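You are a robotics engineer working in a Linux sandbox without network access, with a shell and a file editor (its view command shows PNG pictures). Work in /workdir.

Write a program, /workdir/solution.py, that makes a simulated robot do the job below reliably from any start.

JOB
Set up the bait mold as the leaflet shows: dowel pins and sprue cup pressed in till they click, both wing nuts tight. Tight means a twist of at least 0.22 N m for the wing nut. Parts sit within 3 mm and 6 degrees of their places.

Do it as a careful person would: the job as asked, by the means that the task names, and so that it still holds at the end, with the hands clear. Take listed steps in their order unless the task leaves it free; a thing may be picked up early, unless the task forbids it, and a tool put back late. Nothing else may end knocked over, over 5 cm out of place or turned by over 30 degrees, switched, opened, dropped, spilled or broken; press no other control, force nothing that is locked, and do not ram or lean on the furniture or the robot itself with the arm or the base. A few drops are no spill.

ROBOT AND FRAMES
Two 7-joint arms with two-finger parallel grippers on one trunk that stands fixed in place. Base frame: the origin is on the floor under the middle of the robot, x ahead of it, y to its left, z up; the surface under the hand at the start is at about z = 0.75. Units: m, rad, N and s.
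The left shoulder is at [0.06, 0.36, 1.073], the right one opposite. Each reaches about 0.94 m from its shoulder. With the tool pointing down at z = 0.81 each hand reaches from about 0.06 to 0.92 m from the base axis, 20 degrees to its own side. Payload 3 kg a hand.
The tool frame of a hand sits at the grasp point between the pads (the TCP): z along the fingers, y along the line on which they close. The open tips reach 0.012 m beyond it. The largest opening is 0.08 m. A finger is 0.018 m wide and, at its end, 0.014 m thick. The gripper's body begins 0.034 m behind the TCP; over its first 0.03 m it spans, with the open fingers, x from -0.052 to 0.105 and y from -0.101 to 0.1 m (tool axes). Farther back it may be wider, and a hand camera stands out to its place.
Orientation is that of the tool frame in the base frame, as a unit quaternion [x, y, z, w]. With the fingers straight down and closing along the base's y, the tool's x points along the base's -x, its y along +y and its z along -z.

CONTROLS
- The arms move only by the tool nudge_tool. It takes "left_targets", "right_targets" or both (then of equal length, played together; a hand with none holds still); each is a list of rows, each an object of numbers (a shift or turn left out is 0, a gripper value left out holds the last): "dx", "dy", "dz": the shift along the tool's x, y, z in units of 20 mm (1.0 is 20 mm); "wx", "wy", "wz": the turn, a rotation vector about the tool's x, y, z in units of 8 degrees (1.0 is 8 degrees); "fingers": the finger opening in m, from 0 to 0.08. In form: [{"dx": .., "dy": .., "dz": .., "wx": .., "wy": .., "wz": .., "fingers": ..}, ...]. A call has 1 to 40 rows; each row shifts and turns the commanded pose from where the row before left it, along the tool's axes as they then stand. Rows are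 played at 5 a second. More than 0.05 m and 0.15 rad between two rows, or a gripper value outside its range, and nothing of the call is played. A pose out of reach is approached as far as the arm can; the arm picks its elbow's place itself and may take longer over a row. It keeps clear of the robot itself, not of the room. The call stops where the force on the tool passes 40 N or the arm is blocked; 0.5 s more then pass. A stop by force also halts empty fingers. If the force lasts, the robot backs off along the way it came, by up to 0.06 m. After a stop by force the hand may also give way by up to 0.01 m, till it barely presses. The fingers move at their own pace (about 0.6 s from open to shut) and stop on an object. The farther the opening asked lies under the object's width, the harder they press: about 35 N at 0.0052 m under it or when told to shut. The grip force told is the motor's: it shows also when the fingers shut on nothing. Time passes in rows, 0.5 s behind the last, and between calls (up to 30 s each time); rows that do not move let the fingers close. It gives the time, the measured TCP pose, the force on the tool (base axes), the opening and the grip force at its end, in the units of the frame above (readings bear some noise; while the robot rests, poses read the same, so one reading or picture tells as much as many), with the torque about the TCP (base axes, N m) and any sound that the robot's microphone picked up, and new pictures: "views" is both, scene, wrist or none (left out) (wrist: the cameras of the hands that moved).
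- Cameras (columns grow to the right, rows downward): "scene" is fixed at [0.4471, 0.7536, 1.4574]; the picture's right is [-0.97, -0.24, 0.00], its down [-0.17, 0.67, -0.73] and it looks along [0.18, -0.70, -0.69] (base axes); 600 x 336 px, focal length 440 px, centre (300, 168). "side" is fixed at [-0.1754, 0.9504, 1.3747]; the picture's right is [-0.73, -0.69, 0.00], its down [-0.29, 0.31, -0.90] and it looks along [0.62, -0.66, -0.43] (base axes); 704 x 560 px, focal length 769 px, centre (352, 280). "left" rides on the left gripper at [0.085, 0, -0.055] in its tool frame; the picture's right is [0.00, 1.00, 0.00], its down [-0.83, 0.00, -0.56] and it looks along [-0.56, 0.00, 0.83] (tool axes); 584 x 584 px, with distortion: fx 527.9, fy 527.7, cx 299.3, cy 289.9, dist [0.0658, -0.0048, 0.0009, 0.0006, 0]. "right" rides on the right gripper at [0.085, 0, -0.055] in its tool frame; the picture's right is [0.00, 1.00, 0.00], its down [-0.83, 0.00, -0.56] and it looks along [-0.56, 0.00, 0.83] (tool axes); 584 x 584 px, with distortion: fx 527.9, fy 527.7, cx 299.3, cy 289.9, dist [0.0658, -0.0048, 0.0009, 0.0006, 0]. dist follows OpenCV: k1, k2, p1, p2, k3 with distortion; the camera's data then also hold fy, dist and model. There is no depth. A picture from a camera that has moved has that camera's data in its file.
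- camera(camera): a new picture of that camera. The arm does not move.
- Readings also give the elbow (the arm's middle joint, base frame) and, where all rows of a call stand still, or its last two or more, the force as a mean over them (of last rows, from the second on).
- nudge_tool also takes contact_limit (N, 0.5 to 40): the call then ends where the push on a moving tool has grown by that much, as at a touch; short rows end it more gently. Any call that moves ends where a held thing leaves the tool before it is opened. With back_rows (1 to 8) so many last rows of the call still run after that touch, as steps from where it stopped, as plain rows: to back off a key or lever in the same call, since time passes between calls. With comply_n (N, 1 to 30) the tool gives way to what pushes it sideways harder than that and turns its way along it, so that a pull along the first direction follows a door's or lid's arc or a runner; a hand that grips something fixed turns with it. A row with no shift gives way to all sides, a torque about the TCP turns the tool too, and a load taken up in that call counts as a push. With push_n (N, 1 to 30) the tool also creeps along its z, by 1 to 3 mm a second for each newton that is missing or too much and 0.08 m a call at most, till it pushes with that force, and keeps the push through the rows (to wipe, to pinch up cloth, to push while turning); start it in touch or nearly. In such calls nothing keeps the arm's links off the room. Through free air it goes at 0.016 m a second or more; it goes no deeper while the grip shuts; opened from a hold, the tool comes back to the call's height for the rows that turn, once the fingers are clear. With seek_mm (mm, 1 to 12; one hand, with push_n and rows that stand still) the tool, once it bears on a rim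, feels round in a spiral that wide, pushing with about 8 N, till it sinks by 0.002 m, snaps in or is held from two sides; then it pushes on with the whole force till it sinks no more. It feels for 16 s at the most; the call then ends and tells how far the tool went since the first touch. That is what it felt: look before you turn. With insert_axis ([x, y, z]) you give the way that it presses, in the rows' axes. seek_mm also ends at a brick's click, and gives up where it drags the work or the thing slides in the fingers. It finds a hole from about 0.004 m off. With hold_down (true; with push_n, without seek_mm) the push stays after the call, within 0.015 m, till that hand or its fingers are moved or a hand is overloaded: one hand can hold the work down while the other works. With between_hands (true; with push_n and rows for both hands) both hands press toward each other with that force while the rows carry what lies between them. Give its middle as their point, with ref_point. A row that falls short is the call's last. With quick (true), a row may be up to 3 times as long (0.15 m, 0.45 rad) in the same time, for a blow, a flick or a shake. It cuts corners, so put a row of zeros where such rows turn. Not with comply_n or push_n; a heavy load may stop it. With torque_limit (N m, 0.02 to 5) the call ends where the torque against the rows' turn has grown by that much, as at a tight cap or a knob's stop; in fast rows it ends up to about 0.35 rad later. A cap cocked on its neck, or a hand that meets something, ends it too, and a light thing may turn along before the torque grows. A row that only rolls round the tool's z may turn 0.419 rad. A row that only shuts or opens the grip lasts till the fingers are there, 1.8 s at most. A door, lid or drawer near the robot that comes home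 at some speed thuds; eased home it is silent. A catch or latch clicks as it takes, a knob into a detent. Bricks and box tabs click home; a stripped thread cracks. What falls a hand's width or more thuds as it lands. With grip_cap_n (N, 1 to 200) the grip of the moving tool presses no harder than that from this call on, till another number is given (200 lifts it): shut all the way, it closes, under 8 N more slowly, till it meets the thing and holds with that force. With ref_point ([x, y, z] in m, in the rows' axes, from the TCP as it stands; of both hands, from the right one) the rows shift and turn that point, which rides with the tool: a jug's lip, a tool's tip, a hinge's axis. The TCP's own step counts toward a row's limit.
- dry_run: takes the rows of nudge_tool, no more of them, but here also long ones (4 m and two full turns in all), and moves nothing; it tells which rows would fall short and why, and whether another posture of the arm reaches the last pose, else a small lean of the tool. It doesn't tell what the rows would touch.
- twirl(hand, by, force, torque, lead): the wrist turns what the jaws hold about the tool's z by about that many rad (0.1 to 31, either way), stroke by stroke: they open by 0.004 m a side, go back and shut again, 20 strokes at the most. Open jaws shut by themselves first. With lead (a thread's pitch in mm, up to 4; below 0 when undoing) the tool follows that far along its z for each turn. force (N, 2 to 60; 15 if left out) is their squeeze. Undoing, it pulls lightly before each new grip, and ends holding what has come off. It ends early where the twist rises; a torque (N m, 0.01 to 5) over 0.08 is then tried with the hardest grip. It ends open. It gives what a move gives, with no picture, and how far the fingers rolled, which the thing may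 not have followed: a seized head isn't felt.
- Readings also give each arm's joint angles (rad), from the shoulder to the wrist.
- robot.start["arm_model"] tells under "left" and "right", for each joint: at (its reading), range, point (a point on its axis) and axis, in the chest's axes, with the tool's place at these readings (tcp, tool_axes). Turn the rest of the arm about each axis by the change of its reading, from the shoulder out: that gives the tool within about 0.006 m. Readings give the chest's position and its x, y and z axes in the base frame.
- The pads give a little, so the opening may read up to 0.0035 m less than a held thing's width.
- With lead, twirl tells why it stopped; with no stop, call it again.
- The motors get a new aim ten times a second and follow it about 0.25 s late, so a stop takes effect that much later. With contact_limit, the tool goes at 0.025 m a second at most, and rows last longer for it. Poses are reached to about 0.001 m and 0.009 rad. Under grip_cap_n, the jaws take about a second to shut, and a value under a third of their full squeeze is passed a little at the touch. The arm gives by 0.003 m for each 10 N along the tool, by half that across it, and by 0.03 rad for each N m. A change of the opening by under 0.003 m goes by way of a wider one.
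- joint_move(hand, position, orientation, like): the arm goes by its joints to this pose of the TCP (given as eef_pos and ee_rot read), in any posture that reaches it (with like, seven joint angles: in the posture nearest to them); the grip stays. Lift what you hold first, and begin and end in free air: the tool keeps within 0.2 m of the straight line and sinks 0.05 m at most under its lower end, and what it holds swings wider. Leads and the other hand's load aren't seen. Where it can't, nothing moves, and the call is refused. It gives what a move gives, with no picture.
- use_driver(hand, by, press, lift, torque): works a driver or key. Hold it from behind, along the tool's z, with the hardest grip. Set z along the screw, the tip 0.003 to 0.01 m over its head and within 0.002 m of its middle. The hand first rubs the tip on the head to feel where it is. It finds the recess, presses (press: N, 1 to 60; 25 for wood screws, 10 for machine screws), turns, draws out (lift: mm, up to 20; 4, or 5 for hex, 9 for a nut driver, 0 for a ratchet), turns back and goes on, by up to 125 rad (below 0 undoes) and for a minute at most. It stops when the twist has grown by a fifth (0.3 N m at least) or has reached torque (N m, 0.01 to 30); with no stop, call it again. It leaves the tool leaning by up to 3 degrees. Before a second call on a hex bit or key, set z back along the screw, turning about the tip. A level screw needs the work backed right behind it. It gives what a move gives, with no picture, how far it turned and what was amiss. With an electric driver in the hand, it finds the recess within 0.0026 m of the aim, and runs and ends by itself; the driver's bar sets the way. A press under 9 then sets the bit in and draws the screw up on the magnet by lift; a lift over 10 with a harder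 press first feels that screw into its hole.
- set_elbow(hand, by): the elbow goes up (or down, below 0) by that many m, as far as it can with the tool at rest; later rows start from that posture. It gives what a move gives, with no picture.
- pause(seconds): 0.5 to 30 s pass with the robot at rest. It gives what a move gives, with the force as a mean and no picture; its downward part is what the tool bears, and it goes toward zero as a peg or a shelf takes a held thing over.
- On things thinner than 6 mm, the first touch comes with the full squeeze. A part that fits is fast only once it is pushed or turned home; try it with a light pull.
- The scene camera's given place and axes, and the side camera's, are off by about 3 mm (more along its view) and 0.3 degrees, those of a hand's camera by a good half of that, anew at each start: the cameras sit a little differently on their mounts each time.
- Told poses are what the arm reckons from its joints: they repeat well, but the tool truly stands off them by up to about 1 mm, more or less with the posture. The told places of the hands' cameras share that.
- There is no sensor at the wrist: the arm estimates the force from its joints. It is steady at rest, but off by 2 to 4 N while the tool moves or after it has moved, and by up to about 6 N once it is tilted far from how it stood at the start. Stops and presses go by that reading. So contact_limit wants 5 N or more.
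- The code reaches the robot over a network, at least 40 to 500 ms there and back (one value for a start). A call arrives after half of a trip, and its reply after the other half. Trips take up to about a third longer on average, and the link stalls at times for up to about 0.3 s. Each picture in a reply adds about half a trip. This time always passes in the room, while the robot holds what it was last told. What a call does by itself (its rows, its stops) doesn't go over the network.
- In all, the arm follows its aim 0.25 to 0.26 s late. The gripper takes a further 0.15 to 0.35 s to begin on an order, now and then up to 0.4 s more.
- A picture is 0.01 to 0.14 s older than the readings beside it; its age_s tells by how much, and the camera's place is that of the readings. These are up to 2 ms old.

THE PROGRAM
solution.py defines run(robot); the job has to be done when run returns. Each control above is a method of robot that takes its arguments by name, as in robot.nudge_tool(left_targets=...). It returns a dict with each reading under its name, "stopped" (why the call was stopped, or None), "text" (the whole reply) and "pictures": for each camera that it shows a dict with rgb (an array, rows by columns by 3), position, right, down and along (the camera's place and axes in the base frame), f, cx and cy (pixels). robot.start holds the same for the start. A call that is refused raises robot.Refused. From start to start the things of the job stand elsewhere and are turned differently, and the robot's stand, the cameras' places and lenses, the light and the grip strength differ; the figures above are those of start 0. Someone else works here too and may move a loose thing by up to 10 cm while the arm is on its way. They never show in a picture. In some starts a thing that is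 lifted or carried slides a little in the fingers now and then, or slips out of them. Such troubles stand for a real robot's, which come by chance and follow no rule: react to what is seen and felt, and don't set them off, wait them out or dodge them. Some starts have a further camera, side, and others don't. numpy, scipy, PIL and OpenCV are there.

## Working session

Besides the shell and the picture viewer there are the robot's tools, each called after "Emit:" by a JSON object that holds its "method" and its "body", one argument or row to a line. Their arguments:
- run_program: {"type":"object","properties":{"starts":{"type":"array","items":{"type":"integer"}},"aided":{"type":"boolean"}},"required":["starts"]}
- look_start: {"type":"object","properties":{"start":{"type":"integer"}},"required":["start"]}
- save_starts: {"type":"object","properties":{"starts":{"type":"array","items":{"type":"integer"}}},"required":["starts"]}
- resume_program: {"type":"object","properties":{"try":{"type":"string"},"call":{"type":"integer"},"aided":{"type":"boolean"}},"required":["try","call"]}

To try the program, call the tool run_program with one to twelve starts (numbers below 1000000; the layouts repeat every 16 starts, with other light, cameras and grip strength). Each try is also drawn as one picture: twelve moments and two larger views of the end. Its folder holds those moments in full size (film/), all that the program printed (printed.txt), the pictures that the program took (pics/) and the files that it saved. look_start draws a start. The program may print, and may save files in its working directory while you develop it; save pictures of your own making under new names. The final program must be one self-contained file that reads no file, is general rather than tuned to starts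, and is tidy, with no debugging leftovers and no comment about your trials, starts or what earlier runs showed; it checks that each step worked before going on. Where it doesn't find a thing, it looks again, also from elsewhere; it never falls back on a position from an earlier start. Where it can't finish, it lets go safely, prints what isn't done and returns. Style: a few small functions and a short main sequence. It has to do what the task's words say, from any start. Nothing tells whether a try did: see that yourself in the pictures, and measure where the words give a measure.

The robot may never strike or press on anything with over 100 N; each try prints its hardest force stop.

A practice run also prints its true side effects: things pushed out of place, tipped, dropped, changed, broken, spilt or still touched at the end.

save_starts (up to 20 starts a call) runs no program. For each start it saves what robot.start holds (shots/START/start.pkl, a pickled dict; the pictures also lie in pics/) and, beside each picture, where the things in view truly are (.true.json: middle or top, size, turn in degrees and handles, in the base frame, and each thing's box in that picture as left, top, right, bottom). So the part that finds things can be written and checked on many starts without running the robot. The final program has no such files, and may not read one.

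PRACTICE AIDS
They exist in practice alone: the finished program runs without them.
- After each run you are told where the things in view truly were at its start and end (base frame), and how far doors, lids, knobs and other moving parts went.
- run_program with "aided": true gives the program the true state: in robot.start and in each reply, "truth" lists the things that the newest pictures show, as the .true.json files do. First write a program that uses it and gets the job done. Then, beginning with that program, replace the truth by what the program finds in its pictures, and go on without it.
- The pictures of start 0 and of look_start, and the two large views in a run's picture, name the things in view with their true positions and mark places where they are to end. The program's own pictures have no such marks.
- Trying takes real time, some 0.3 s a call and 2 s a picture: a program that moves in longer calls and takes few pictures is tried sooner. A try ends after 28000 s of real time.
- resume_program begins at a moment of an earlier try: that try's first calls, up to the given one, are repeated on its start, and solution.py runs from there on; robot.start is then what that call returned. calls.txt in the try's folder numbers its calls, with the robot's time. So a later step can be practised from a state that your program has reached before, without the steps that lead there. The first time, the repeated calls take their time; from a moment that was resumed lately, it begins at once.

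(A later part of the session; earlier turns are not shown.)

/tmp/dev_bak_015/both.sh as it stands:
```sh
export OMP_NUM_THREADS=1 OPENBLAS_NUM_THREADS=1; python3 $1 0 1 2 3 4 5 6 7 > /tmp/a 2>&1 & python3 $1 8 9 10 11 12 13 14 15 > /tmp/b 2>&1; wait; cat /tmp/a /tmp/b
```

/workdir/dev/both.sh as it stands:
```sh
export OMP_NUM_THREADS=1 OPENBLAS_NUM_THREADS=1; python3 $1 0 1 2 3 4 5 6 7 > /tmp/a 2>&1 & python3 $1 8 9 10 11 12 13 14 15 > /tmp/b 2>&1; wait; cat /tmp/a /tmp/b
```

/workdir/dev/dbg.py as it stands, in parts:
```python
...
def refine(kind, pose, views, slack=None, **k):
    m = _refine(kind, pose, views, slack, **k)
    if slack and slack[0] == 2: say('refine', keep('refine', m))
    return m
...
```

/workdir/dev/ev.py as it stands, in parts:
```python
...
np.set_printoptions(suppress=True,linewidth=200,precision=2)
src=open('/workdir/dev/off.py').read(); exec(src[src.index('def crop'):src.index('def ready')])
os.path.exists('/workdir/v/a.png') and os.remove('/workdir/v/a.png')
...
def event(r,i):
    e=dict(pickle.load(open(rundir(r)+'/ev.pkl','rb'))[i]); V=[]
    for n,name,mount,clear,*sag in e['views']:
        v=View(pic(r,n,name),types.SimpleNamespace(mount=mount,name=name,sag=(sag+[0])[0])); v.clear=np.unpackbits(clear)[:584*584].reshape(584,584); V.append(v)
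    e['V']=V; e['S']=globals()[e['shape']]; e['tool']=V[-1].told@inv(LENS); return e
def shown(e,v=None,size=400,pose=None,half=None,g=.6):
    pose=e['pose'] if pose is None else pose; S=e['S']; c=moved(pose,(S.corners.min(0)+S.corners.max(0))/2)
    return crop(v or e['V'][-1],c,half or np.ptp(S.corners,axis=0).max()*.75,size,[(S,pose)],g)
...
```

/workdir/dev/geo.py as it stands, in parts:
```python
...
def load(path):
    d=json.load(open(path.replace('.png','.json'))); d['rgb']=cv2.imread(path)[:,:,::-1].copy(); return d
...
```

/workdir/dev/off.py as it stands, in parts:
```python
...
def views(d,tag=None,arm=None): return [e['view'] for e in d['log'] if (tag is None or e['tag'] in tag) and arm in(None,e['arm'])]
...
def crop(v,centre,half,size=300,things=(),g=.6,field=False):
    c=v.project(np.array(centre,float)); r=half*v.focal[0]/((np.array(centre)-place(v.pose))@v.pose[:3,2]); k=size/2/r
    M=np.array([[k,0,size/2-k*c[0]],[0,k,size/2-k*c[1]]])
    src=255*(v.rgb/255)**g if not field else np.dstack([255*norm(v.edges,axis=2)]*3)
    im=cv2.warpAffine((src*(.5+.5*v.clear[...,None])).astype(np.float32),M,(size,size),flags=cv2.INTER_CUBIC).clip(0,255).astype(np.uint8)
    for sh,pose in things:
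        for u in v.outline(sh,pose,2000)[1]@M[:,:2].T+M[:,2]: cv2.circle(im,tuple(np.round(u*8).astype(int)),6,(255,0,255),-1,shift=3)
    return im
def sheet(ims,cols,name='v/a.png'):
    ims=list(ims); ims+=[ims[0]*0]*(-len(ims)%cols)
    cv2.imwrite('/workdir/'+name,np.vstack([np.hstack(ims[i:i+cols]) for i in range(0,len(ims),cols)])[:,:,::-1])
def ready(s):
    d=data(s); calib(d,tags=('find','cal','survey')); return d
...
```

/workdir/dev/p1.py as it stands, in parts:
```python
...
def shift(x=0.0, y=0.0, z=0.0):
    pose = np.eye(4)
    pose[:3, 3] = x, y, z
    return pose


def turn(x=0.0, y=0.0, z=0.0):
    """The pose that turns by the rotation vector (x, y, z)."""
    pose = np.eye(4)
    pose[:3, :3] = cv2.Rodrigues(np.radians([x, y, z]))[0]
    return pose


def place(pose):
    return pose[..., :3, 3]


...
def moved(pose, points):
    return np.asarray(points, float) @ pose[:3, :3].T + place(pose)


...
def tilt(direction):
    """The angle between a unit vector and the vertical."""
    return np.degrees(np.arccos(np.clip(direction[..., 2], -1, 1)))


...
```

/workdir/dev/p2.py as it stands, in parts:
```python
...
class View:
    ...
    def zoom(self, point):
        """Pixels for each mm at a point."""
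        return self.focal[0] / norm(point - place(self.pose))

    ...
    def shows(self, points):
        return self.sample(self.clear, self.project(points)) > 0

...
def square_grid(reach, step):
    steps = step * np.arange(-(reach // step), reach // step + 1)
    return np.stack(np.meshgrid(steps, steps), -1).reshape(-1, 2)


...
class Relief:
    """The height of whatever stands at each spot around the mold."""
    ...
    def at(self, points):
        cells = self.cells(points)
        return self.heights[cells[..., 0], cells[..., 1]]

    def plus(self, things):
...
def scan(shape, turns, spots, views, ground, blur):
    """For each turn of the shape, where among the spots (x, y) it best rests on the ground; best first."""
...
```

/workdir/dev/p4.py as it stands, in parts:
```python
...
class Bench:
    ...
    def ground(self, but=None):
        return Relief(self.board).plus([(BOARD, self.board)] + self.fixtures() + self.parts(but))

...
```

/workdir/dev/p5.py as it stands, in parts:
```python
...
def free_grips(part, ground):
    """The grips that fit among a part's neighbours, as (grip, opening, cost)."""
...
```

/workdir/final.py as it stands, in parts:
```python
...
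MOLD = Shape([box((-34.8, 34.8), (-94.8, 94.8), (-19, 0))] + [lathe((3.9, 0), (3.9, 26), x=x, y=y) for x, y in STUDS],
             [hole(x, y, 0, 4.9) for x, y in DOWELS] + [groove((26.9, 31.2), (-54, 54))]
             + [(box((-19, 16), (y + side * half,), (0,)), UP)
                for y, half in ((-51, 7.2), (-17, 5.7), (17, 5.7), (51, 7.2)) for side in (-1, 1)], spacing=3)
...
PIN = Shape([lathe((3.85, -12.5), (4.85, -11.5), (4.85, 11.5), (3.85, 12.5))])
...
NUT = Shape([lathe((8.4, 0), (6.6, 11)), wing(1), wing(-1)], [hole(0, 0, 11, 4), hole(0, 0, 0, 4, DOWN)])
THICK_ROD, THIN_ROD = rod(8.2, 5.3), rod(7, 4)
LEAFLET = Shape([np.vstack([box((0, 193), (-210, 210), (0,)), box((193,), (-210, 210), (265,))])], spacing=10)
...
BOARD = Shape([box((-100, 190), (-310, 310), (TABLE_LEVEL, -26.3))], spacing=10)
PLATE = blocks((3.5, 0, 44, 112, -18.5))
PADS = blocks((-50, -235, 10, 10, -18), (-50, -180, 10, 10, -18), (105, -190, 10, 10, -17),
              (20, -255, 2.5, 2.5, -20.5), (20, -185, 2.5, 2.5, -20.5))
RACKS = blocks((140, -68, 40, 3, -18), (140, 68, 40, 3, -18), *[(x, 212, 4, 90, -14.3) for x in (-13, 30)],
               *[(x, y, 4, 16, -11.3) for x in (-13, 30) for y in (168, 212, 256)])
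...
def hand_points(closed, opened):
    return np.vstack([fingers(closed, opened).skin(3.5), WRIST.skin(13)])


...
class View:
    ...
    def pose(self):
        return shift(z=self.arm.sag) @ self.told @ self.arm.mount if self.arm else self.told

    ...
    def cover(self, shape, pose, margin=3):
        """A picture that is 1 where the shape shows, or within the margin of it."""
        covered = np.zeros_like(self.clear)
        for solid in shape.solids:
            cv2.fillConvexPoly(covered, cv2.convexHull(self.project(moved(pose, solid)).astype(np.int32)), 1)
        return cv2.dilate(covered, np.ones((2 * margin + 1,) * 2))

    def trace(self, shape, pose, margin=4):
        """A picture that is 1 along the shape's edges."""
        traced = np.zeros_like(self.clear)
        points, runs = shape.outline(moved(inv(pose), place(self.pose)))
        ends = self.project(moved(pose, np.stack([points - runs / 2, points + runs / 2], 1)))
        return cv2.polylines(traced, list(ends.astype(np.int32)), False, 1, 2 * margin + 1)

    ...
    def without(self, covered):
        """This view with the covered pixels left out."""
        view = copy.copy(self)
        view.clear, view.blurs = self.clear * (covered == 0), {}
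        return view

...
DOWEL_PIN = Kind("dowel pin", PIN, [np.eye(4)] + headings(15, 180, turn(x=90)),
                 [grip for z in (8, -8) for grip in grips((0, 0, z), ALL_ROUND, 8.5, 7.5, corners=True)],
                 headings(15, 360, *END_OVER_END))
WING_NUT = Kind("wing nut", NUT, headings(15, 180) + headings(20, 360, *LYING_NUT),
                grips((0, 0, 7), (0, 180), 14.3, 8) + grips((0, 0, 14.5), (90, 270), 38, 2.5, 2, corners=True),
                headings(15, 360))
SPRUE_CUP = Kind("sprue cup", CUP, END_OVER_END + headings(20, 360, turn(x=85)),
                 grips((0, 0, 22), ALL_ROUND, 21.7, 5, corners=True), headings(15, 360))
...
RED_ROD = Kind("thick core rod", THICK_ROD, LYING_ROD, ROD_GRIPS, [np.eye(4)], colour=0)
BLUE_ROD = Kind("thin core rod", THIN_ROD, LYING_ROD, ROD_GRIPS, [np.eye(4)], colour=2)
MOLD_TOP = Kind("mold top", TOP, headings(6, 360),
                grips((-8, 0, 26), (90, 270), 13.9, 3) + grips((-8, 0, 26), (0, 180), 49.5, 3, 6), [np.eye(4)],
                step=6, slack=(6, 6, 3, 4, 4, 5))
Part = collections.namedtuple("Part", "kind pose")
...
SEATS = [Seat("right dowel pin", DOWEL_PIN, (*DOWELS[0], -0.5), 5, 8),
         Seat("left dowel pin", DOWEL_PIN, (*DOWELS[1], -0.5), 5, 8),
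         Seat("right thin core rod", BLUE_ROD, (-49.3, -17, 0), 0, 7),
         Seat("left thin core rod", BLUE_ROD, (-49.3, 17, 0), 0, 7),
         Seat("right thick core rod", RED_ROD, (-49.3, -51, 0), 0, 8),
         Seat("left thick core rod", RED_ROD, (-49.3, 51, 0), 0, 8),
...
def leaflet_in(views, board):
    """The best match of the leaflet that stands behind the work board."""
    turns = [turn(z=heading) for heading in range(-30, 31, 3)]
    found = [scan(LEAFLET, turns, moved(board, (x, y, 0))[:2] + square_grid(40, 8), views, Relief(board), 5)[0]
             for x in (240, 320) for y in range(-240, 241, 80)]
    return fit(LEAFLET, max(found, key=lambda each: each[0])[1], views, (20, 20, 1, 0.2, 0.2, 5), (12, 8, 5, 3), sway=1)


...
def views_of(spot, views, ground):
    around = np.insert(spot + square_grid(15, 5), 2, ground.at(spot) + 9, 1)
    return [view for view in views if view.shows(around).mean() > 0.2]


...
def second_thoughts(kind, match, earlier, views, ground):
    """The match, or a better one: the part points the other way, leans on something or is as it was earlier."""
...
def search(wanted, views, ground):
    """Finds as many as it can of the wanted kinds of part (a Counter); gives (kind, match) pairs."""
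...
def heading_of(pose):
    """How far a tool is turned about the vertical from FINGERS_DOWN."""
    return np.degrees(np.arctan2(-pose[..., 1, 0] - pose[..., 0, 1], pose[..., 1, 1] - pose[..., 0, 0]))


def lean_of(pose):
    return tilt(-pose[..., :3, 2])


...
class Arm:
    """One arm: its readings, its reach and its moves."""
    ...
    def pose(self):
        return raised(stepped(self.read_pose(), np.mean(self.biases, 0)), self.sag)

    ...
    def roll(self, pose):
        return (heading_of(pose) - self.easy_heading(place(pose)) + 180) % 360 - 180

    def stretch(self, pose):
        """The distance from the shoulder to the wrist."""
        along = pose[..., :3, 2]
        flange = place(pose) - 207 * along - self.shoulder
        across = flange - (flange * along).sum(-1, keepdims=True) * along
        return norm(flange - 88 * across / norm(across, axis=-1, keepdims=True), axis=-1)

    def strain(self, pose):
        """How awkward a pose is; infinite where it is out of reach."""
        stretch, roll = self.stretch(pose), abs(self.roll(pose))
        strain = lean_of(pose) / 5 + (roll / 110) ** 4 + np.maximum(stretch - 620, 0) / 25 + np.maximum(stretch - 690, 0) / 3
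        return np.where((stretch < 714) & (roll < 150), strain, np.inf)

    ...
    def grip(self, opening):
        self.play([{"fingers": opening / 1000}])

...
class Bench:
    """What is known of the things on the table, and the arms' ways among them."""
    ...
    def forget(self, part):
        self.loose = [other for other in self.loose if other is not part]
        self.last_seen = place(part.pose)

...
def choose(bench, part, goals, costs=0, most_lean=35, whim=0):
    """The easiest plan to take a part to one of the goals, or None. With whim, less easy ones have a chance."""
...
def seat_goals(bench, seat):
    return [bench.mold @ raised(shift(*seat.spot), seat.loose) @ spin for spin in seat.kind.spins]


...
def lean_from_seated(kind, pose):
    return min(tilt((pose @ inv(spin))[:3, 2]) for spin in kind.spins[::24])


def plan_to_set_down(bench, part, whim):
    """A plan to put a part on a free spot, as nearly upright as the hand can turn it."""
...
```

View /workdir/v/a.png

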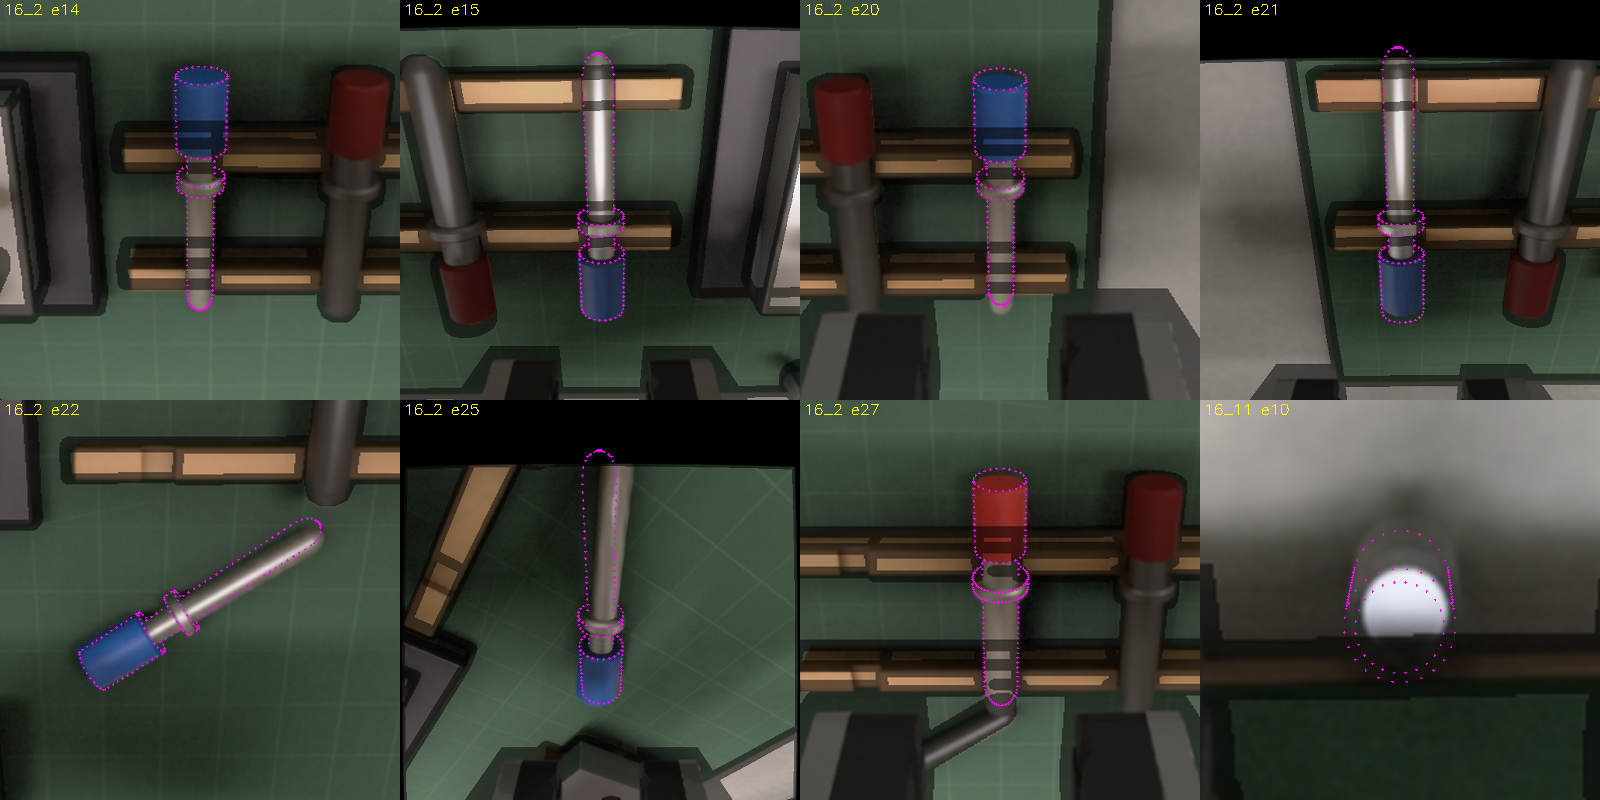

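```bash
cd /workdir; cat > /tmp/t.py <<'EOF'
exec(open('/workdir/dev/ev.py').read())
def P(p): return '%s t%.1f y%.1f'%(place(p),tilt(p[:3,2]),np.degrees(np.arctan2(p[1,0],p[0,0])))
ims=[]
true=shift(710,211,766.3)@turn(z=121)@turn(y=4)@shift(x=-29)
print(P(true))
for i in (22,23,25,30):
    e=event('16_2',i); V=e['V']
    m=refine(BLUE_ROD,true,V); print(i,'found %.0f/%.2f'%(e['merit'],e['share']),P(e['pose']),'| from truth %.0f/%.2f'%(m.merit,m.share),P(m.pose))
    m2=refine(BLUE_ROD,true,V,(2,2,1.5,2,2,3)); print('    loose %.0f/%.2f'%(m2.merit,m2.share),P(m2.pose))
    ims.append(shown(e,pose=m.pose)); ims.append(crop(V[-1],moved(true,(29,0,0)),60,400,field=True))
    g=Relief(shift(637.5,50,785.9)).plus([(BOARD,shift(637.5,50,785.9))])
    F=scan(THIN_ROD,BLUE_ROD.rests,place(e['pose'])[:2]+square_grid(17.5,2.5),V,g,1)
    for sc,p in F[:7]:
        m=refine(BLUE_ROD,p,V); print('       %.0f'%sc,P(p),'-> %.0f/%.2f'%(m.merit,m.share),P(m.pose))
sheet(ims,4)
EOF
python3 /tmp/t.py
```

```text
[724.9  186.2  768.32] t4.0 y121.0
22 found 52/0.29 [724.47 186.32 766.07] t0.3 y125.1 | from truth -11/0.30 [720.92 184.33 768.26] t3.8 y120.6
    loose 32/0.37 [723.34 183.98 763.59] t8.3 y118.7
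       99 [724.47 186.32 766.8 ] t0.0 y125.0 -> 47/0.29 [724.19 186.34 766.74] t0.3 y125.1
       97 [721.97 183.82 768.06] t4.0 y120.0 -> -8/0.31 [720.97 184.3  768.01] t3.8 y120.6
       94 [724.47 186.32 768.06] t4.0 y125.0 -> 34/0.26 [723.94 186.23 767.98] t4.0 y125.1
       78 [724.47 183.82 768.06] t4.0 y115.0 -> 24/0.24 [724.34 185.99 767.93] t4.0 y116.0
       76 [724.47 186.32 766.8 ] t0.0 y115.0 -> 30/0.25 [724.57 186.37 766.75] t0.0 y117.5
       71 [719.47 183.82 766.8 ] t0.0 y120.0 -> -5/0.31 [721.01 184.78 766.73] t0.1 y121.9
       30 [724.47 186.32 766.8 ] t0.0 y130.0 -> 23/0.25 [724.11 186.47 766.79] t0.2 y126.5
23 found 81/0.27 [723.85 185.78 767.33] t3.5 y116.3 | from truth 63/0.29 [722.49 184.46 767.7 ] t6.4 y118.3
    loose 131/0.36 [723.64 183.81 763.68] t8.6 y118.6
       191 [723.85 185.78 766.8 ] t0.0 y125.0 -> 46/0.26 [723.5  185.98 766.95] t0.9 y124.8
       174 [723.85 185.78 768.06] t4.0 y125.0 -> 44/0.25 [723.49 185.98 768.01] t3.6 y125.3
       166 [723.85 185.78 766.8 ] t0.0 y115.0 -> 79/0.27 [723.77 185.81 766.87] t1.2 y116.3
       159 [723.85 185.78 768.06] t4.0 y115.0 -> 84/0.27 [723.72 185.98 767.98] t3.5 y116.3
       157 [723.85 185.78 768.06] t4.0 y120.0 -> 67/0.30 [722.47 184.43 767.47] t6.3 y118.3
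       133 [723.85 185.78 766.8 ] t0.0 y120.0 -> 52/0.34 [723.64 185.2  766.25] t3.5 y120.3
       83 [726.35 188.28 766.8 ] t0.0 y130.0 -> -10/0.22 [725.73 187.21 766.62] t0.8 y127.8
25 found -29/0.21 [724.61 185.57 766.  ] t0.2 y125.2 | from truth 278/0.49 [723.08 186.12 768.26] t4.0 y120.5
    loose 284/0.50 [723.05 186.33 768.29] t5.0 y120.5
       222 [722.11 185.57 768.06] t4.0 y115.0 -> -14/0.22 [723.11 186.84 768.17] t4.1 y116.2
       198 [722.11 185.57 768.06] t4.0 y120.0 -> 284/0.50 [723.1  186.01 768.03] t4.0 y120.5
       188 [722.11 185.57 766.8 ] t0.0 y115.0 -> -112/0.16 [721.58 186.16 767.01] t0.5 y114.8
       181 [722.11 185.57 766.8 ] t0.0 y120.0 -> 274/0.49 [723.07 186.06 767.1 ] t3.5 y120.5
       177 [724.61 185.57 768.06] t4.0 y125.0 -> -8/0.23 [722.73 186.23 768.09] t3.9 y123.7
       166 [724.61 185.57 766.8 ] t0.0 y125.0 -> -41/0.20 [724.11 186.05 766.74] t0.2 y125.1
       79 [724.61 188.07 768.06] t4.0 y130.0 -> -121/0.15 [724.71 187.73 768.13] t4.4 y130.3
30 found 70/0.29 [722.64 184.57 766.84] t6.2 y118.3 | from truth 60/0.34 [723.51 185.52 767.78] t5.2 y120.1
    loose 104/0.36 [723.75 183.9  763.39] t8.2 y118.7
       202 [722.64 184.57 768.06] t4.0 y115.0 -> 85/0.27 [723.6  186.18 768.02] t3.2 y116.1
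       175 [722.64 184.57 766.8 ] t0.0 y115.0 -> 72/0.26 [723.75 186.03 766.91] t1.3 y116.2
       170 [725.14 187.07 768.06] t4.0 y120.0 -> 73/0.29 [722.42 184.76 767.55] t5.9 y118.2
       163 [725.14 187.07 766.8 ] t0.0 y120.0 -> 49/0.34 [723.7  185.46 766.29] t3.6 y120.2
       160 [722.64 184.57 768.06] t4.0 y125.0 -> 63/0.25 [723.4  186.17 768.02] t3.4 y125.2
       153 [722.64 184.57 766.8 ] t0.0 y125.0 -> 66/0.26 [723.49 186.17 767.  ] t0.8 y124.9
       84 [722.64 184.57 768.06] t4.0 y110.0 -> -67/0.19 [723.34 185.78 767.85] t4.3 y112.4
```

View /workdir/v/a.png

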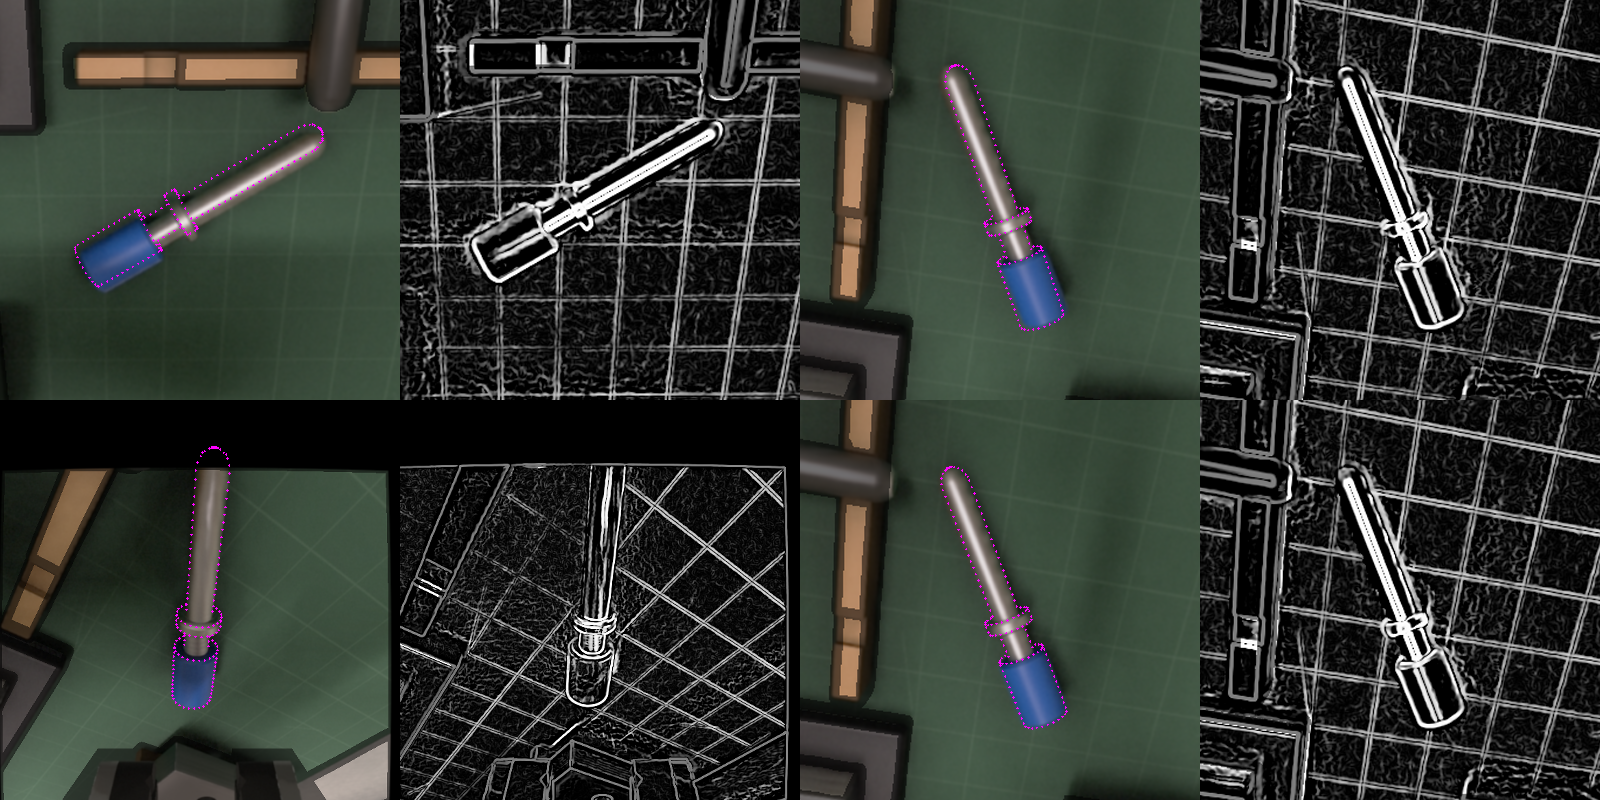

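```bash
cd /workdir; head -c 1500 dev/t7.py; echo ...; head -c 1200 dev/t5.py; ls shots | head -40 | tr '\n' ' '; ls shots/8 shots/8/pics; python3 - <<'EOF'
import json,glob
T={}
for f in glob.glob('/workdir/shots/8/pics/*.true.json'):
    d=json.load(open(f)); 
    for t in (d if isinstance(d,list) else d.get('things',d)):
        if 'nut' in t['name'] or 'pin' in t['name']: T[(t['name'],tuple(t['centre']))]=t
for t in T.values(): print(t)
EOF
```

```text
exec(open('dev/ev.py').read())
ims=[]
HC=Shape(THIN_ROD.solids[:2])
for r,i in (('15_0',20),('15_1',19),('15_12',19),('15_8',41),('15_8',48),('15_9',19)):
    e=event(r,i); v=e['V'][0]; out=r
    for S in (THIN_ROD,):
        for off in ((0,0,0),(2,0,2),(-2,0,2),(0,3,3),(0,34,0)):
            h=e['start']@shift(*off); m=fit(S,h,[v],(1,1,.15,.1,.2,.7),(12,5,4,3,2.5),sway=.02); out+=' | %.0f/%.2f %s'%(m.merit,m.share,np.round(step_between(h,m.pose)[:2],1))
    inside=v.cover(ROD_HANDLE,e['start'],0)>0; t=tint(v.rgb,2)
    print(out,'tint %.2f'%np.median(t[inside])); ims.append(crop(v,moved(e['start'],(28,0,0)),50,400,[(THIN_ROD,e['start'])]))
sheet(ims[:4],4)
...
exec(open('dev/off.py').read())
cv2.setNumThreads(1)
for s in map(int,sys.argv[1:]):
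    d=ready(s); m=stepped(d['fit']['right'],step_between(d['fit']['right'],d['fit']['left'])/2); V=views(d,('find','survey'))
    ground=Relief(m); cands=[]; t=time.time()
    for x in (240,320):
        for y in range(-240,241,80): cands+=scan(LEAFLET,[turn(z=a) for a in range(-30,31,3)],place(m)[:2]+[x,y]+square_grid(40,8),V,ground,5)[:1]
    leaf=fit(LEAFLET,max(cands,key=lambda b:b[0])[1],V,[20,20,1,.2,.2,5],(12,8,5,3),sway=1).pose
    known=[(MOLD,m),(PLATE,m),(HOLDERS,m),(LEAFLET,leaf)]; ground=ground.plus(known[:3]+[(BOARD,m)])
    W=[v.without(sum(v.cover(*k,2) for k in known)+v.trace(BOARD,m,3)) for v in V]
    C=clues(None,W,ground)
    for t in d['truth']:
        if t['name'] in ('dowel pin','wing nut','sprue cup','thin core rod'):
            c=np.array(t['centre'])*1000; k={'dowel pin':DOWEL_PIN,'wing nut':WING_NUT,'sprue cup':SPRUE_CUP,'thin core rod':BLUE_ROD}[t['name']]
            CC=C if k is not BLUE_ROD else clues(2,W,ground)
            if k is BLUE_ROD: c=c-[29,0,0]
            i=norm(CC-c[:2],axis=1).argmin(); near=views_of(CC[i],W,ground); g=examine(k,CC[i],near,ground)
   0 1 10 11 12 13 14 15 2 3 4 5 6 7 8 9 shots/8:
pics
start.pkl

shots/8/pics:
000_left.json
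000_left.png
000_left.true.json
000_right.json
000_right.png
000_right.true.json
000_scene.json
000_scene.png
000_scene.true.json
000_side.json
000_side.png
000_side.true.json
{'name': 'dowel pin', 'centre': [0.842, 0.125, 0.755], 'size': [0.01, 0.01, 0.025], 'yaw': 94.0, 'tilt': 90, 'foot_top_z': [0.748, 0.761], 'box': [89, 435, 107, 454]}
{'name': 'dowel pin', 'centre': [0.738, -0.109, 0.772], 'size': [0.01, 0.01, 0.025], 'yaw': -34.0, 'tilt': 0, 'foot_top_z': [0.76, 0.785]}
{'name': 'wing nut', 'centre': [0.5, 0.075, 0.761], 'size': [0.039, 0.017, 0.021], 'yaw': 81.0, 'tilt': 0, 'foot_top_z': [0.75, 0.771]}
{'name': 'wing nut', 'centre': [0.85, -0.056, 0.756], 'size': [0.039, 0.017, 0.021], 'yaw': -111.0, 'tilt': 116, 'foot_top_z': [0.744, 0.769]}
```

```bash
cd /workdir; cat > dev/t8.py <<'EOF'
# caches each layout's parts (survey search, refined with the near views)
exec(open('dev/off.py').read())
cv2.setNumThreads(1)
for s in map(int,sys.argv[1:]):
    d=ready(s); m=d['fit']['right']; m=shift(*place(m))@turn(z=np.degrees(np.arctan2(m[1,0],m[0,0]))); V=views(d,('find','survey'))
    leaf=leaflet_in(V,m).pose
    known=[(MOLD,m),(PLATE,m),(PADS,m),(RACKS,m),(LEAFLET,leaf)]; ground=Relief(m).plus(known[:4]+[(BOARD,m)])
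    W=[v.without(sum(v.cover(*k,2) for k in known)+v.trace(BOARD,m,3)) for v in V]
    F=search(collections.Counter({MOLD_TOP:1,WING_NUT:2,SPRUE_CUP:1,DOWEL_PIN:2}),W,ground); out=[]
    for k,r in F:
        near=views_of(place(r.pose)[:2],W,ground); r=second_thoughts(k,r,r.pose,near,ground); out.append((k.name,r.pose))
    for y,n,z in ((146,'thin',-10.1),(190,'thick',-9),(234,'thick',-9),(278,'thin',-10.1)): out.append((n+' core rod',m@shift(-28,y,z)))
    pickle.dump(dict(mold=m,leaf=leaf,parts=out),open(f'dev/lay{s}.pkl','wb')); print(s,len(out),flush=True)
EOF
time bash dev/both.sh dev/t8.py | tr '\n' ';'
cat > dev/plan.py <<'EOF'
import pickle,sys,time,types
exec(open('/workdir/final.py').read())
np.set_printoptions(suppress=True,linewidth=200,precision=1)
KINDS={k.name:k for k in (DOWEL_PIN,WING_NUT,SPRUE_CUP,RED_ROD,BLUE_ROD,MOLD_TOP)}
def fake(s):
    L=pickle.load(open(f'/workdir/dev/lay{s}.pkl','rb')); st=pickle.load(open(f'/workdir/shots/{s}/start.pkl','rb'))
    b=Bench.__new__(Bench); b.arms=[]
    for n in ('right','left'):
        a=Arm.__new__(Arm); a.name=n; a.side=1 if n=='left' else -1
        a.shoulder=1000*(st["chest position"]+np.transpose(st["chest axes"])@st["arm_model"][n]["point"][1]); a.could_go=lambda *k:True; b.arms.append(a)
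    b.use=lambda arm:setattr(b,'working',arm); b.working=None
    b.mold=L['mold']; b.board=b.mold.copy(); b.leaflet=[(LEAFLET,L['leaf'])]; b.seated={}; b.done=set()
    b.loose=[Part(KINDS[n],p) for n,p in L['parts']]; return b
def told(b,r): 
    pick,put=r.part.pose@r.grip.pose,r.goal@r.grip.pose
    return '%s g%.0f o%.0f L%.0f/%.0f s%.0f/%.0f'%(r.arm.name[0],r.grip.gap,r.opening,lean_of(pick),lean_of(put),r.arm.stretch(pick),r.arm.stretch(put))
if __name__=='__main__' and sys.argv[0].endswith('plan.py'):
  for s in map(int,sys.argv[1:]):
    b=fake(s); out=[]
    for seat in SEATS:
        part=min((p for p in b.loose if p.kind is seat.kind),key=lambda p:norm(place(p.pose)-moved(b.mold,seat.spot)))
        r=choose(b,part,seat_goals(b,seat)); n=seat.name.split()[-1]
        if r is None:
            r=plan_to_set_down(b,part,0)
            out.append('%s t%.0f STAGE %s'%(n,tilt(part.pose[:3,2]),'NONE' if r is None else told(b,r)+' res%.0f'%lean_from_seated(seat.kind,r.goal)))
        elif lean_of(part.pose@r.grip.pose)>12 or lean_of(r.goal@r.grip.pose)>12 or r.grip.cost>3: out.append(n+' '+told(b,r))
        b.forget(part); b.seated[seat]=shift(*seat.spot)
    print(s,'; '.join(out),flush=True)
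EOF
time bash dev/both.sh dev/plan.py
```

```text
0 10;1 10;2 10;3 10;4 10;5 10;6 10;7 10;8 10;9 10;10 10;11 10;12 10;13 10;14 10;15 10;0 nut l g38 o56 L0/0 s542/539
1 top r g50 o68 L11/10 s685/556; nut t98 STAGE NONE
2 rod t0 STAGE l g14 o23 L0/0 s468/466 res0; nut l g38 o56 L0/0 s461/600; nut r g38 o56 L0/0 s546/659; cup r g22 o40 L0/0 s572/636
3 nut r g38 o47 L15/15 s687/518
4 top r g50 o68 L21/20 s693/531; nut t98 STAGE NONE
5 nut t98 STAGE NONE
6 
7 top r g50 o68 L15/15 s691/565; cup r g22 o40 L15/15 s683/588
8 pin t90 STAGE NONE; nut t116 STAGE NONE
9 
10 top l g50 o68 L7/5 s684/647
11 pin t0 STAGE r g8 o18 L40/40 s710/611 res0; top l g50 o68 L6/5 s696/623
12 nut t0 STAGE NONE
13 nut l g38 o56 L0/0 s569/439
14 
15 pin t90 STAGE NONE
real	5m13.951s
user	9m59.466s
sys	0m2.245s

real	0m18.620s
user	0m35.624s
sys	0m0.313s
```

```bash
cd /workdir; cat > /tmp/t.py <<'EOF'
exec(open('/workdir/dev/plan.py').read())
b=fake(2); print(place(b.mold))
for seat in SEATS[:3]:
    part=min((p for p in b.loose if p.kind is seat.kind),key=lambda p:norm(place(p.pose)-moved(b.mold,seat.spot))); b.forget(part); b.seated[seat]=shift(*seat.spot)
seat=SEATS[3]; part=[p for p in b.loose if p.kind is seat.kind][0]; g=b.ground(but=part); goal=seat_goals(b,seat)[0]
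for grip,o,c in free_grips(part,g):
    put=goal@grip.pose; pick=part.pose@grip.pose
    if lean_of(put)>6: continue
    pts=hand_points(grip.gap,grip.gap+6); w=moved(put,pts); d=g.at(w)-w[:,2]
    print('%.0f %.0f'%(lean_of(put),heading_of(put)),[(float(a.strain(pick)),float(a.strain(put)),float(a.roll(pick)),float(a.roll(put))) for a in b.arms[1:]],d.max(),pts[d.argmax()],moved(inv(b.mold),w[d.argmax()]))
for s in (12,1,8):
  b=fake(s)
  for p in b.loose:
    if p.kind in (WING_NUT,DOWEL_PIN): 
        H=list(free_grips(p,b.ground(but=p))); print(s,p.kind.name,moved(inv(b.mold),place(p.pose)),'t%.0f'%tilt(p.pose[:3,2]),len(H), 'lean from seated of tool', sorted({(round(g.gap),round(float(lean_of(g.pose)))) for g,_,_ in H})[:6])
EOF
python3 /tmp/t.py
```

```text
[638.1  49.9 785.5]
5 -180 [(3.049570738394494, 1.8585275626848485, -131.6159167626597, -105.88422099578267)] 6.203131470062772 [-9.   6.8 12. ] [-61.2  10.2  -4.7]
0 -180 [(2.049353161170015, 0.857677727014365, -131.61242362073034, -105.85800820611925)] 0.4084623152870108 [-9.3  6.8  5.4] [-61.1  10.2   1.1]
5 -180 [(3.0491351522056096, 1.856827127025272, -131.60892326834994, -105.83175232801153)] 1.2231965549393635 [-9.3  6.8  5.4] [-61.2  10.2   0.3]
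5 0 [(1.0374533269269912, 1.206681370487256, 48.39107673165009, 74.16824767198847)] 1.2231965549393635 [ 9.3 -6.8  5.4] [-61.2  10.2   0.3]
0 0 [(0.037442491407140156, 0.20638886148720068, 48.38757637926969, 74.14199179388078)] 0.4084623152870108 [ 9.3 -6.8  5.4] [-61.1  10.2   1.1]
5 0 [(1.0374316805516122, 1.206097142352086, 48.38408323734032, 74.11577900421736)] 6.203131470062772 [ 9.  -6.8 12. ] [-61.2  10.2  -4.7]
12 wing nut [-113.2  -46.2  -34.3] t0 33 lean from seated of tool [(38, 0), (38, 5), (38, 10), (38, 15), (38, 20), (38, 25)]
12 dowel pin [-123.6   66.6  -23.4] t0 1048 lean from seated of tool [(8, 0), (8, 5), (8, 10), (8, 15), (8, 20), (8, 25)]
12 dowel pin [ 148.2 -160.1  -13.8] t1 1460 lean from seated of tool [(8, 0), (8, 5), (8, 10), (8, 15), (8, 20), (8, 25)]
12 wing nut [ 179.2 -216.8  -26.3] t0 84 lean from seated of tool [(14, 0), (14, 5), (14, 10), (14, 15), (14, 20), (38, 0)]
1 wing nut [-112.3   50.9  -28.1] t98 0 lean from seated of tool []
1 wing nut [-119.4  -53.1  -36.2] t0 71 lean from seated of tool [(38, 0), (38, 5), (38, 10), (38, 15), (38, 20), (38, 25)]
1 dowel pin [ -74.6 -191.4  -13.8] t0 1289 lean from seated of tool [(8, 0), (8, 5), (8, 10), (8, 15), (8, 20), (8, 25)]
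1 dowel pin [ 101.3 -276.5  -13.8] t1 1592 lean from seated of tool [(8, 0), (8, 5), (8, 10), (8, 15), (8, 20), (8, 25)]
8 wing nut [-137.   -25.3  -36.2] t1 95 lean from seated of tool [(14, 0), (14, 5), (14, 10), (14, 15), (38, 0), (38, 5)]
8 dowel pin [ 100.5 -209.2  -13.9] t1 1025 lean from seated of tool [(8, 0), (8, 5), (8, 10), (8, 15), (8, 20), (8, 25)]
8 wing nut [ 203.9 -152.6  -25.3] t116 12 lean from seated of tool [(38, 80), (38, 110), (38, 115), (38, 120), (38, 125), (38, 130)]
8 dowel pin [204.9  24.7 -31.5] t90 22 lean from seated of tool [(8, 60), (8, 65), (8, 70), (8, 75), (8, 80), (8, 85)]
```

```bash
cd /workdir; cat > /tmp/t.py <<'EOF'
exec(open('/workdir/dev/off.py').read())
ims=[]
for s,kn in ((1,'wing nut'),(4,'wing nut'),(5,'wing nut'),(8,'wing nut'),(12,'wing nut'),(15,'dowel pin')):
    d=ready(s); L=pickle.load(open(f'dev/lay{s}.pkl','rb')); m=L['mold']
    P=[p for n,p in L['parts'] if n==kn]; p=max(P,key=lambda p:tilt(p[:3,2])) if s!=12 else min(P,key=lambda p:p[0,3])
    t=min([t for t in d['truth'] if t['name']==kn],key=lambda t:norm(np.array(t['centre'])*1000-place(p)))
    print(s,moved(inv(m),place(p)),'axis',p[:3,2],'x',p[:3,0],'truth',moved(inv(m),np.array(t['centre'])*1000),t['tilt'],t['yaw'],'leaf',moved(inv(m),place(L['leaf'])))
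    V=sorted([v for v in views(d) if v.shows(place(p)[None]+square_grid(15,15)@[[1,0,0],[0,1,0]]).all()],key=lambda v:-v.zoom(place(p)))
    for v in V[:2]:
        im=crop(v,place(p),45,380,[(NUT if 'nut' in kn else PIN,p)]); cv2.putText(im,str(s),(3,14),0,.5,(255,255,0)); ims.append(im)
sheet(ims,4)
EOF
python3 /tmp/t.py
```

```text
1 [-112.3    50.94  -28.14] axis [-0.95 -0.27 -0.14] x [ 0.3  -0.94 -0.18] truth [-122.12   47.87  -29.32] 98 108.0 leaf [241.55  30.61 -36.43]
4 [-117.85 -277.78  -28.04] axis [-0.99 -0.09 -0.14] x [ 0.06 -0.98  0.19] truth [-129.06 -279.25  -28.7 ] 98 93.0 leaf [278.83  -1.41 -36.6 ]
5 [   2.68 -326.34  -28.09] axis [-0.01 -0.99 -0.13] x [ 0.98  0.02 -0.19] truth [   2.37 -336.    -28.97] 98 -179.0 leaf [261.98 136.74 -34.28]
8 [ 203.86 -152.62  -25.35] axis [ 0.84 -0.34 -0.43] x [0.37 0.93 0.  ] truth [ 212.46 -156.37  -28.18] 116 -111.0 leaf [277.77  -8.47 -36.06]
12 [-113.21  -46.22  -34.34] axis [ 0.   -0.01  1.  ] x [0.96 0.28 0.  ] truth [-112.95  -45.88  -22.97] 20 -166.0 leaf [244.93   7.04 -36.11]
15 [-28.99 142.52 -10.46] axis [ 1.   -0.01  0.  ] x [0.01 1.   0.  ] truth [ 186.88 -181.34  -14.73] 0 -117.0 leaf [260.71  89.15 -34.82]
```

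View /workdir/v/a.png

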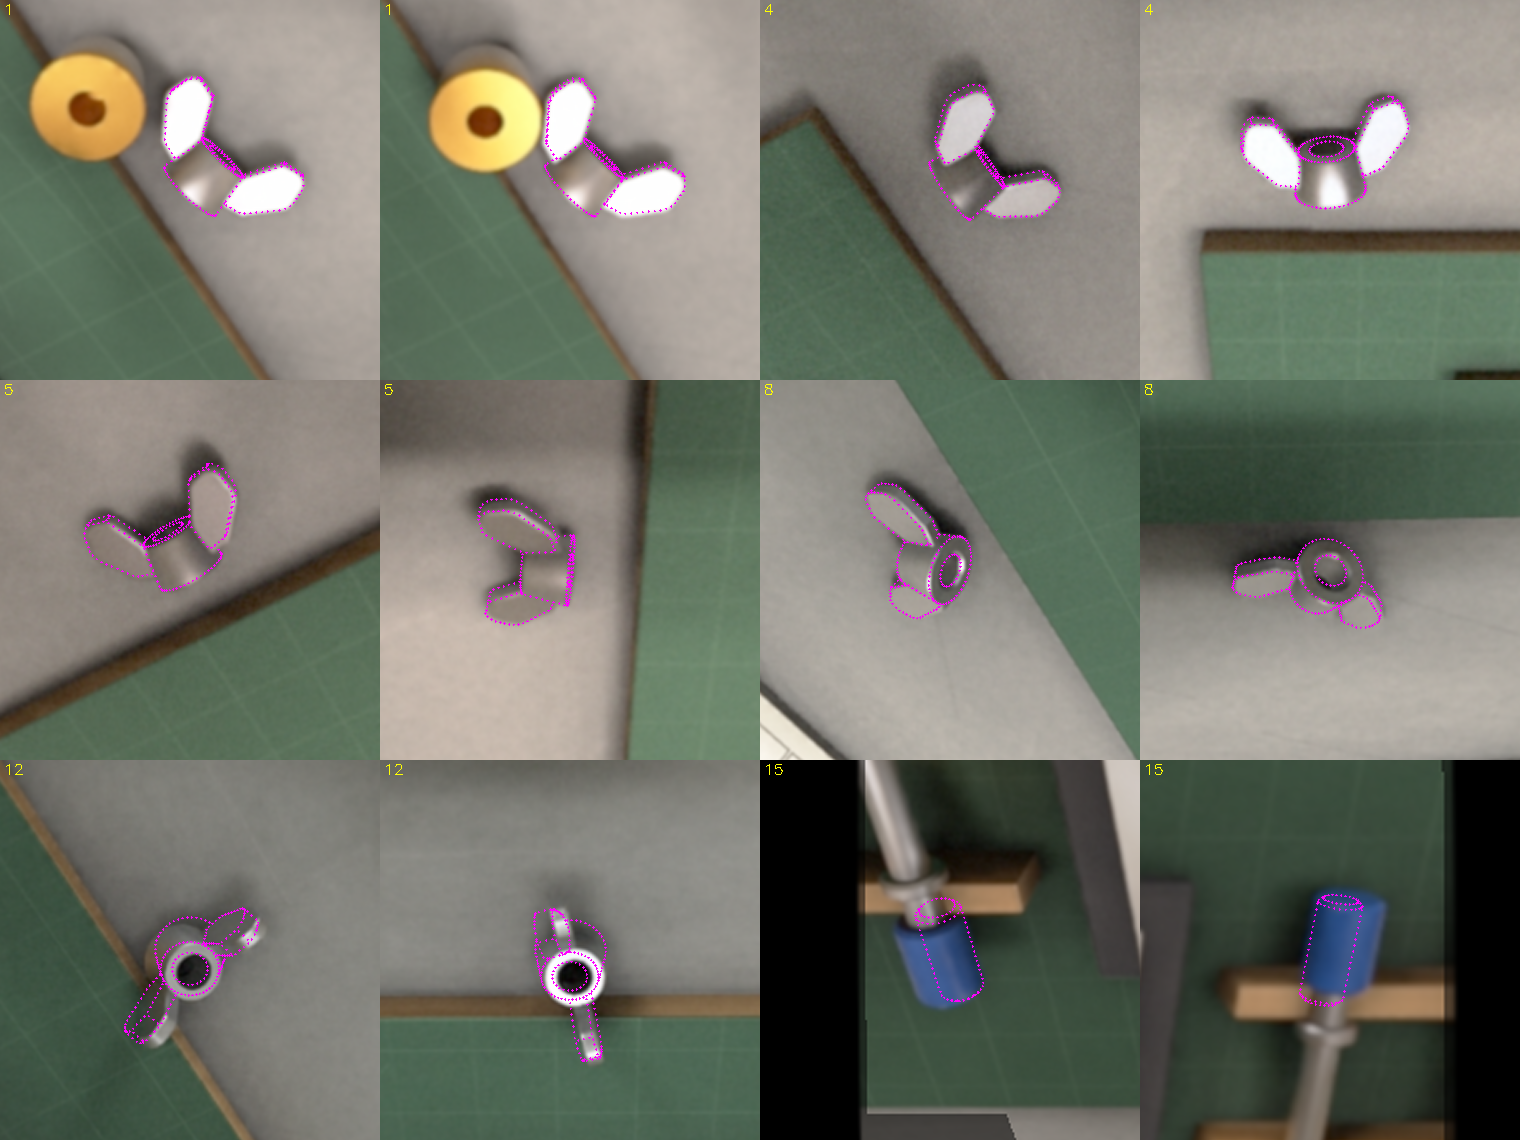

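```bash
cd /workdir; for s in 0 2 8 11; do awk '/=====/{n=$0} /===== .* rod/{p=1} /===== mold top/{p=0} p&&/measure_load|contact_limit.: 7|push_n/' runs/016_start$s/log.txt | cut -c14-200 | sed 's/stopped in row.*/STOP/; s/insert_axis[^}]*//; s/F \[.*gap [0-9.]*//; s/measure_load e[0-9]* //; s/\[[0-9. -]*\] t[0-9]* y[-0-9]* d/d/' | tr '\n' '|' | sed 's/|m/\nm/g; s/  */ /g; s/{.contact_limit.: 7}//g; s/{.push_n.: 9, .seek_mm.: 3, .}/FEEL/g'; echo; done; for s in 0 8 11; do grep " check " runs/016_start$s/log.txt | grep "re rod" | grep -v "m0/" | sed 's/.* m\([0-9-]*\)\/\([0-9.]*\) .*d\[ *\([-0-9.]*\) *\([-0-9.]*\).*/\2:\3,\4/' | tr '\n' ' '; echo; done
```

```text
m232/0.51 d[ 0.4 -0.1 -0.3 0. 2.1 -0.2] vs re rod [ 0.3 -0.1 0.1] t2 held [2.1 0.1 6.3] steady m232/0.51 slid m225/0.50 | l  z790.1 
m190/0.46 d[ 0.2 -0.1 0.9 -0. 0.2 0.1] vs re rod [ 0.3 -0.1 -0.2] t0 held [2.1 0.1 5.5] steady m190/0.46 slid m189/0.46 | l  z789.9 
m109/0.34 d[-0.7 -0. 1.5 0. 0.7 0. ] vs re rod [1.2 0.1 0.3] t2 held [1.8 0. 5.7] steady m109/0.34 slid m116/0.43 | l  z796.9 STOP| l FEEL z790.3 STOP| l  z790.3 
m165/0.46 d[ 0.3 -0.3 0.5 -0. -2.5 0.2] vs re rod [ 1.6 -0.3 2.4] t4 held [2.6 0.3 6.6] steady m165/0.46 slid m230/0.54 | l  z798.5 STOP| l FEEL z788.9 STOP| l  z789.5 |
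m225/0.50 d[ 0.4 -0.2 1.5 0. -0.1 0.1] vs re rod [-0.7 -0.1 -0.4] t0 held [2.9 0.2 5. ] steady m225/0.50 slid m224/0.50 | l  z790.2 |
m158/0.47 d[-1.6 -0.2 -1.8 -0.1 -2. -0.2] vs re rod [ 1.5 -0.2 0.4] t4 held [1.4 0.2 7.3] steady m88/0.40 slid m158/0.47 | l  z795.0 STOP
m192/0.51 d[-0.1 0. -1.8 0. -0.9 -0.1] vs re rod [1.9 0.5 0.6] t4 held [ 1.7 -0. 8.2] steady m192/0.51 slid m198/0.52 | l  z796.3 STOP
m229/0.44 d[-0.2 0. 1.5 0. 1.3 -0.1] vs re rod [ 2.3 -0.1 0.8] t4 held [ 2.4 -0. 7.1] steady m229/0.44 slid m252/0.45 | l  z796.0 STOP
m119/0.43 d[-0.9 0.2 0.1 -0. 0.2 0.3] vs re rod [3.1 0.9 2.4] t1 held [ 1.6 -0.2 6.1] steady m119/0.43 slid m146/0.37 | l  z801.2 STOP| l FEEL z794.3 STOP| l  z794.3 STOP|
m187/0.52 d[-0.1 -0. 0.4 -0. -0.4 -0.2] vs re rod [-0.6 -3.1 0.8] t0 held [2.7 0.1 6.1] steady m187/0.52 slid m188/0.53 | l  z792.3 
m222/0.50 d[ 0.4 -0.1 -0.3 -0. 0.2 0.4] vs re rod [-0.1 -2. 0.1] t1 held [2. 0.1 6. ] steady m222/0.50 slid m219/0.50 | l  z792.1 STOP
m123/0.40 d[ 0. 0. -0.3 0. -0.8 0.3] vs re rod [ 2.4 -2.9 3.4] t2 held [ 2.5 -0. 6.6] steady m123/0.40 slid m117/0.34 | l  z801.2 STOP| l FEEL z794.0 STOP| l  z794.0 STOP
m172/0.44 d[ 0.3 -0.2 -0.6 0. -0.4 -0.2] vs re rod [ 2. -2.2 2.6] t2 held [3.7 0.2 7. ] steady m172/0.44 slid m179/0.44 | l  z801.4 STOP| l FEEL z793.7 STOP| l  z793.6 |
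0.53:0.7,-0.1 0.48:0.8,-0.4 0.55:0.6,0.5 0.45:0.7,0.8 0.45:0.3,0.6 0.40:1.1,-0.3 0.44:1.,0.6 0.50:0.6,-0.5 0.37:0.9,0.3 0.43:0.7,0.2 0.40:0.3,-0.7 0.45:0.9,-0.5 0.46:0.6,0.3 
0.58:1.,-0.3 0.42:1.,-0.6 0.55:0.7,0.3 0.50:0.8,-0.3 0.44:0.3,0.4 0.41:0.6,0.2 0.39:0.9,-0.7 0.43:0.5,-0. 0.39:0.5,0.3 0.48:0.8,-0.5 0.50:0.3,0.5 0.47:0.5,0.1 0.47:0.2,0.5 
0.54:0.2,-0.1 0.51:0.1,-0.2 0.53:0.3,-0.3 0.48:0.2,0.5 0.39:0.2,-0. 0.42:0.8,0.2 0.41:0.3,0.5 0.44:0.3,-0.7 0.39:0.7,0.4 0.59:0.4,0.5 0.61:0.5,-0.6 0.55:1.,0.2 0.55:1.,0.5 
```

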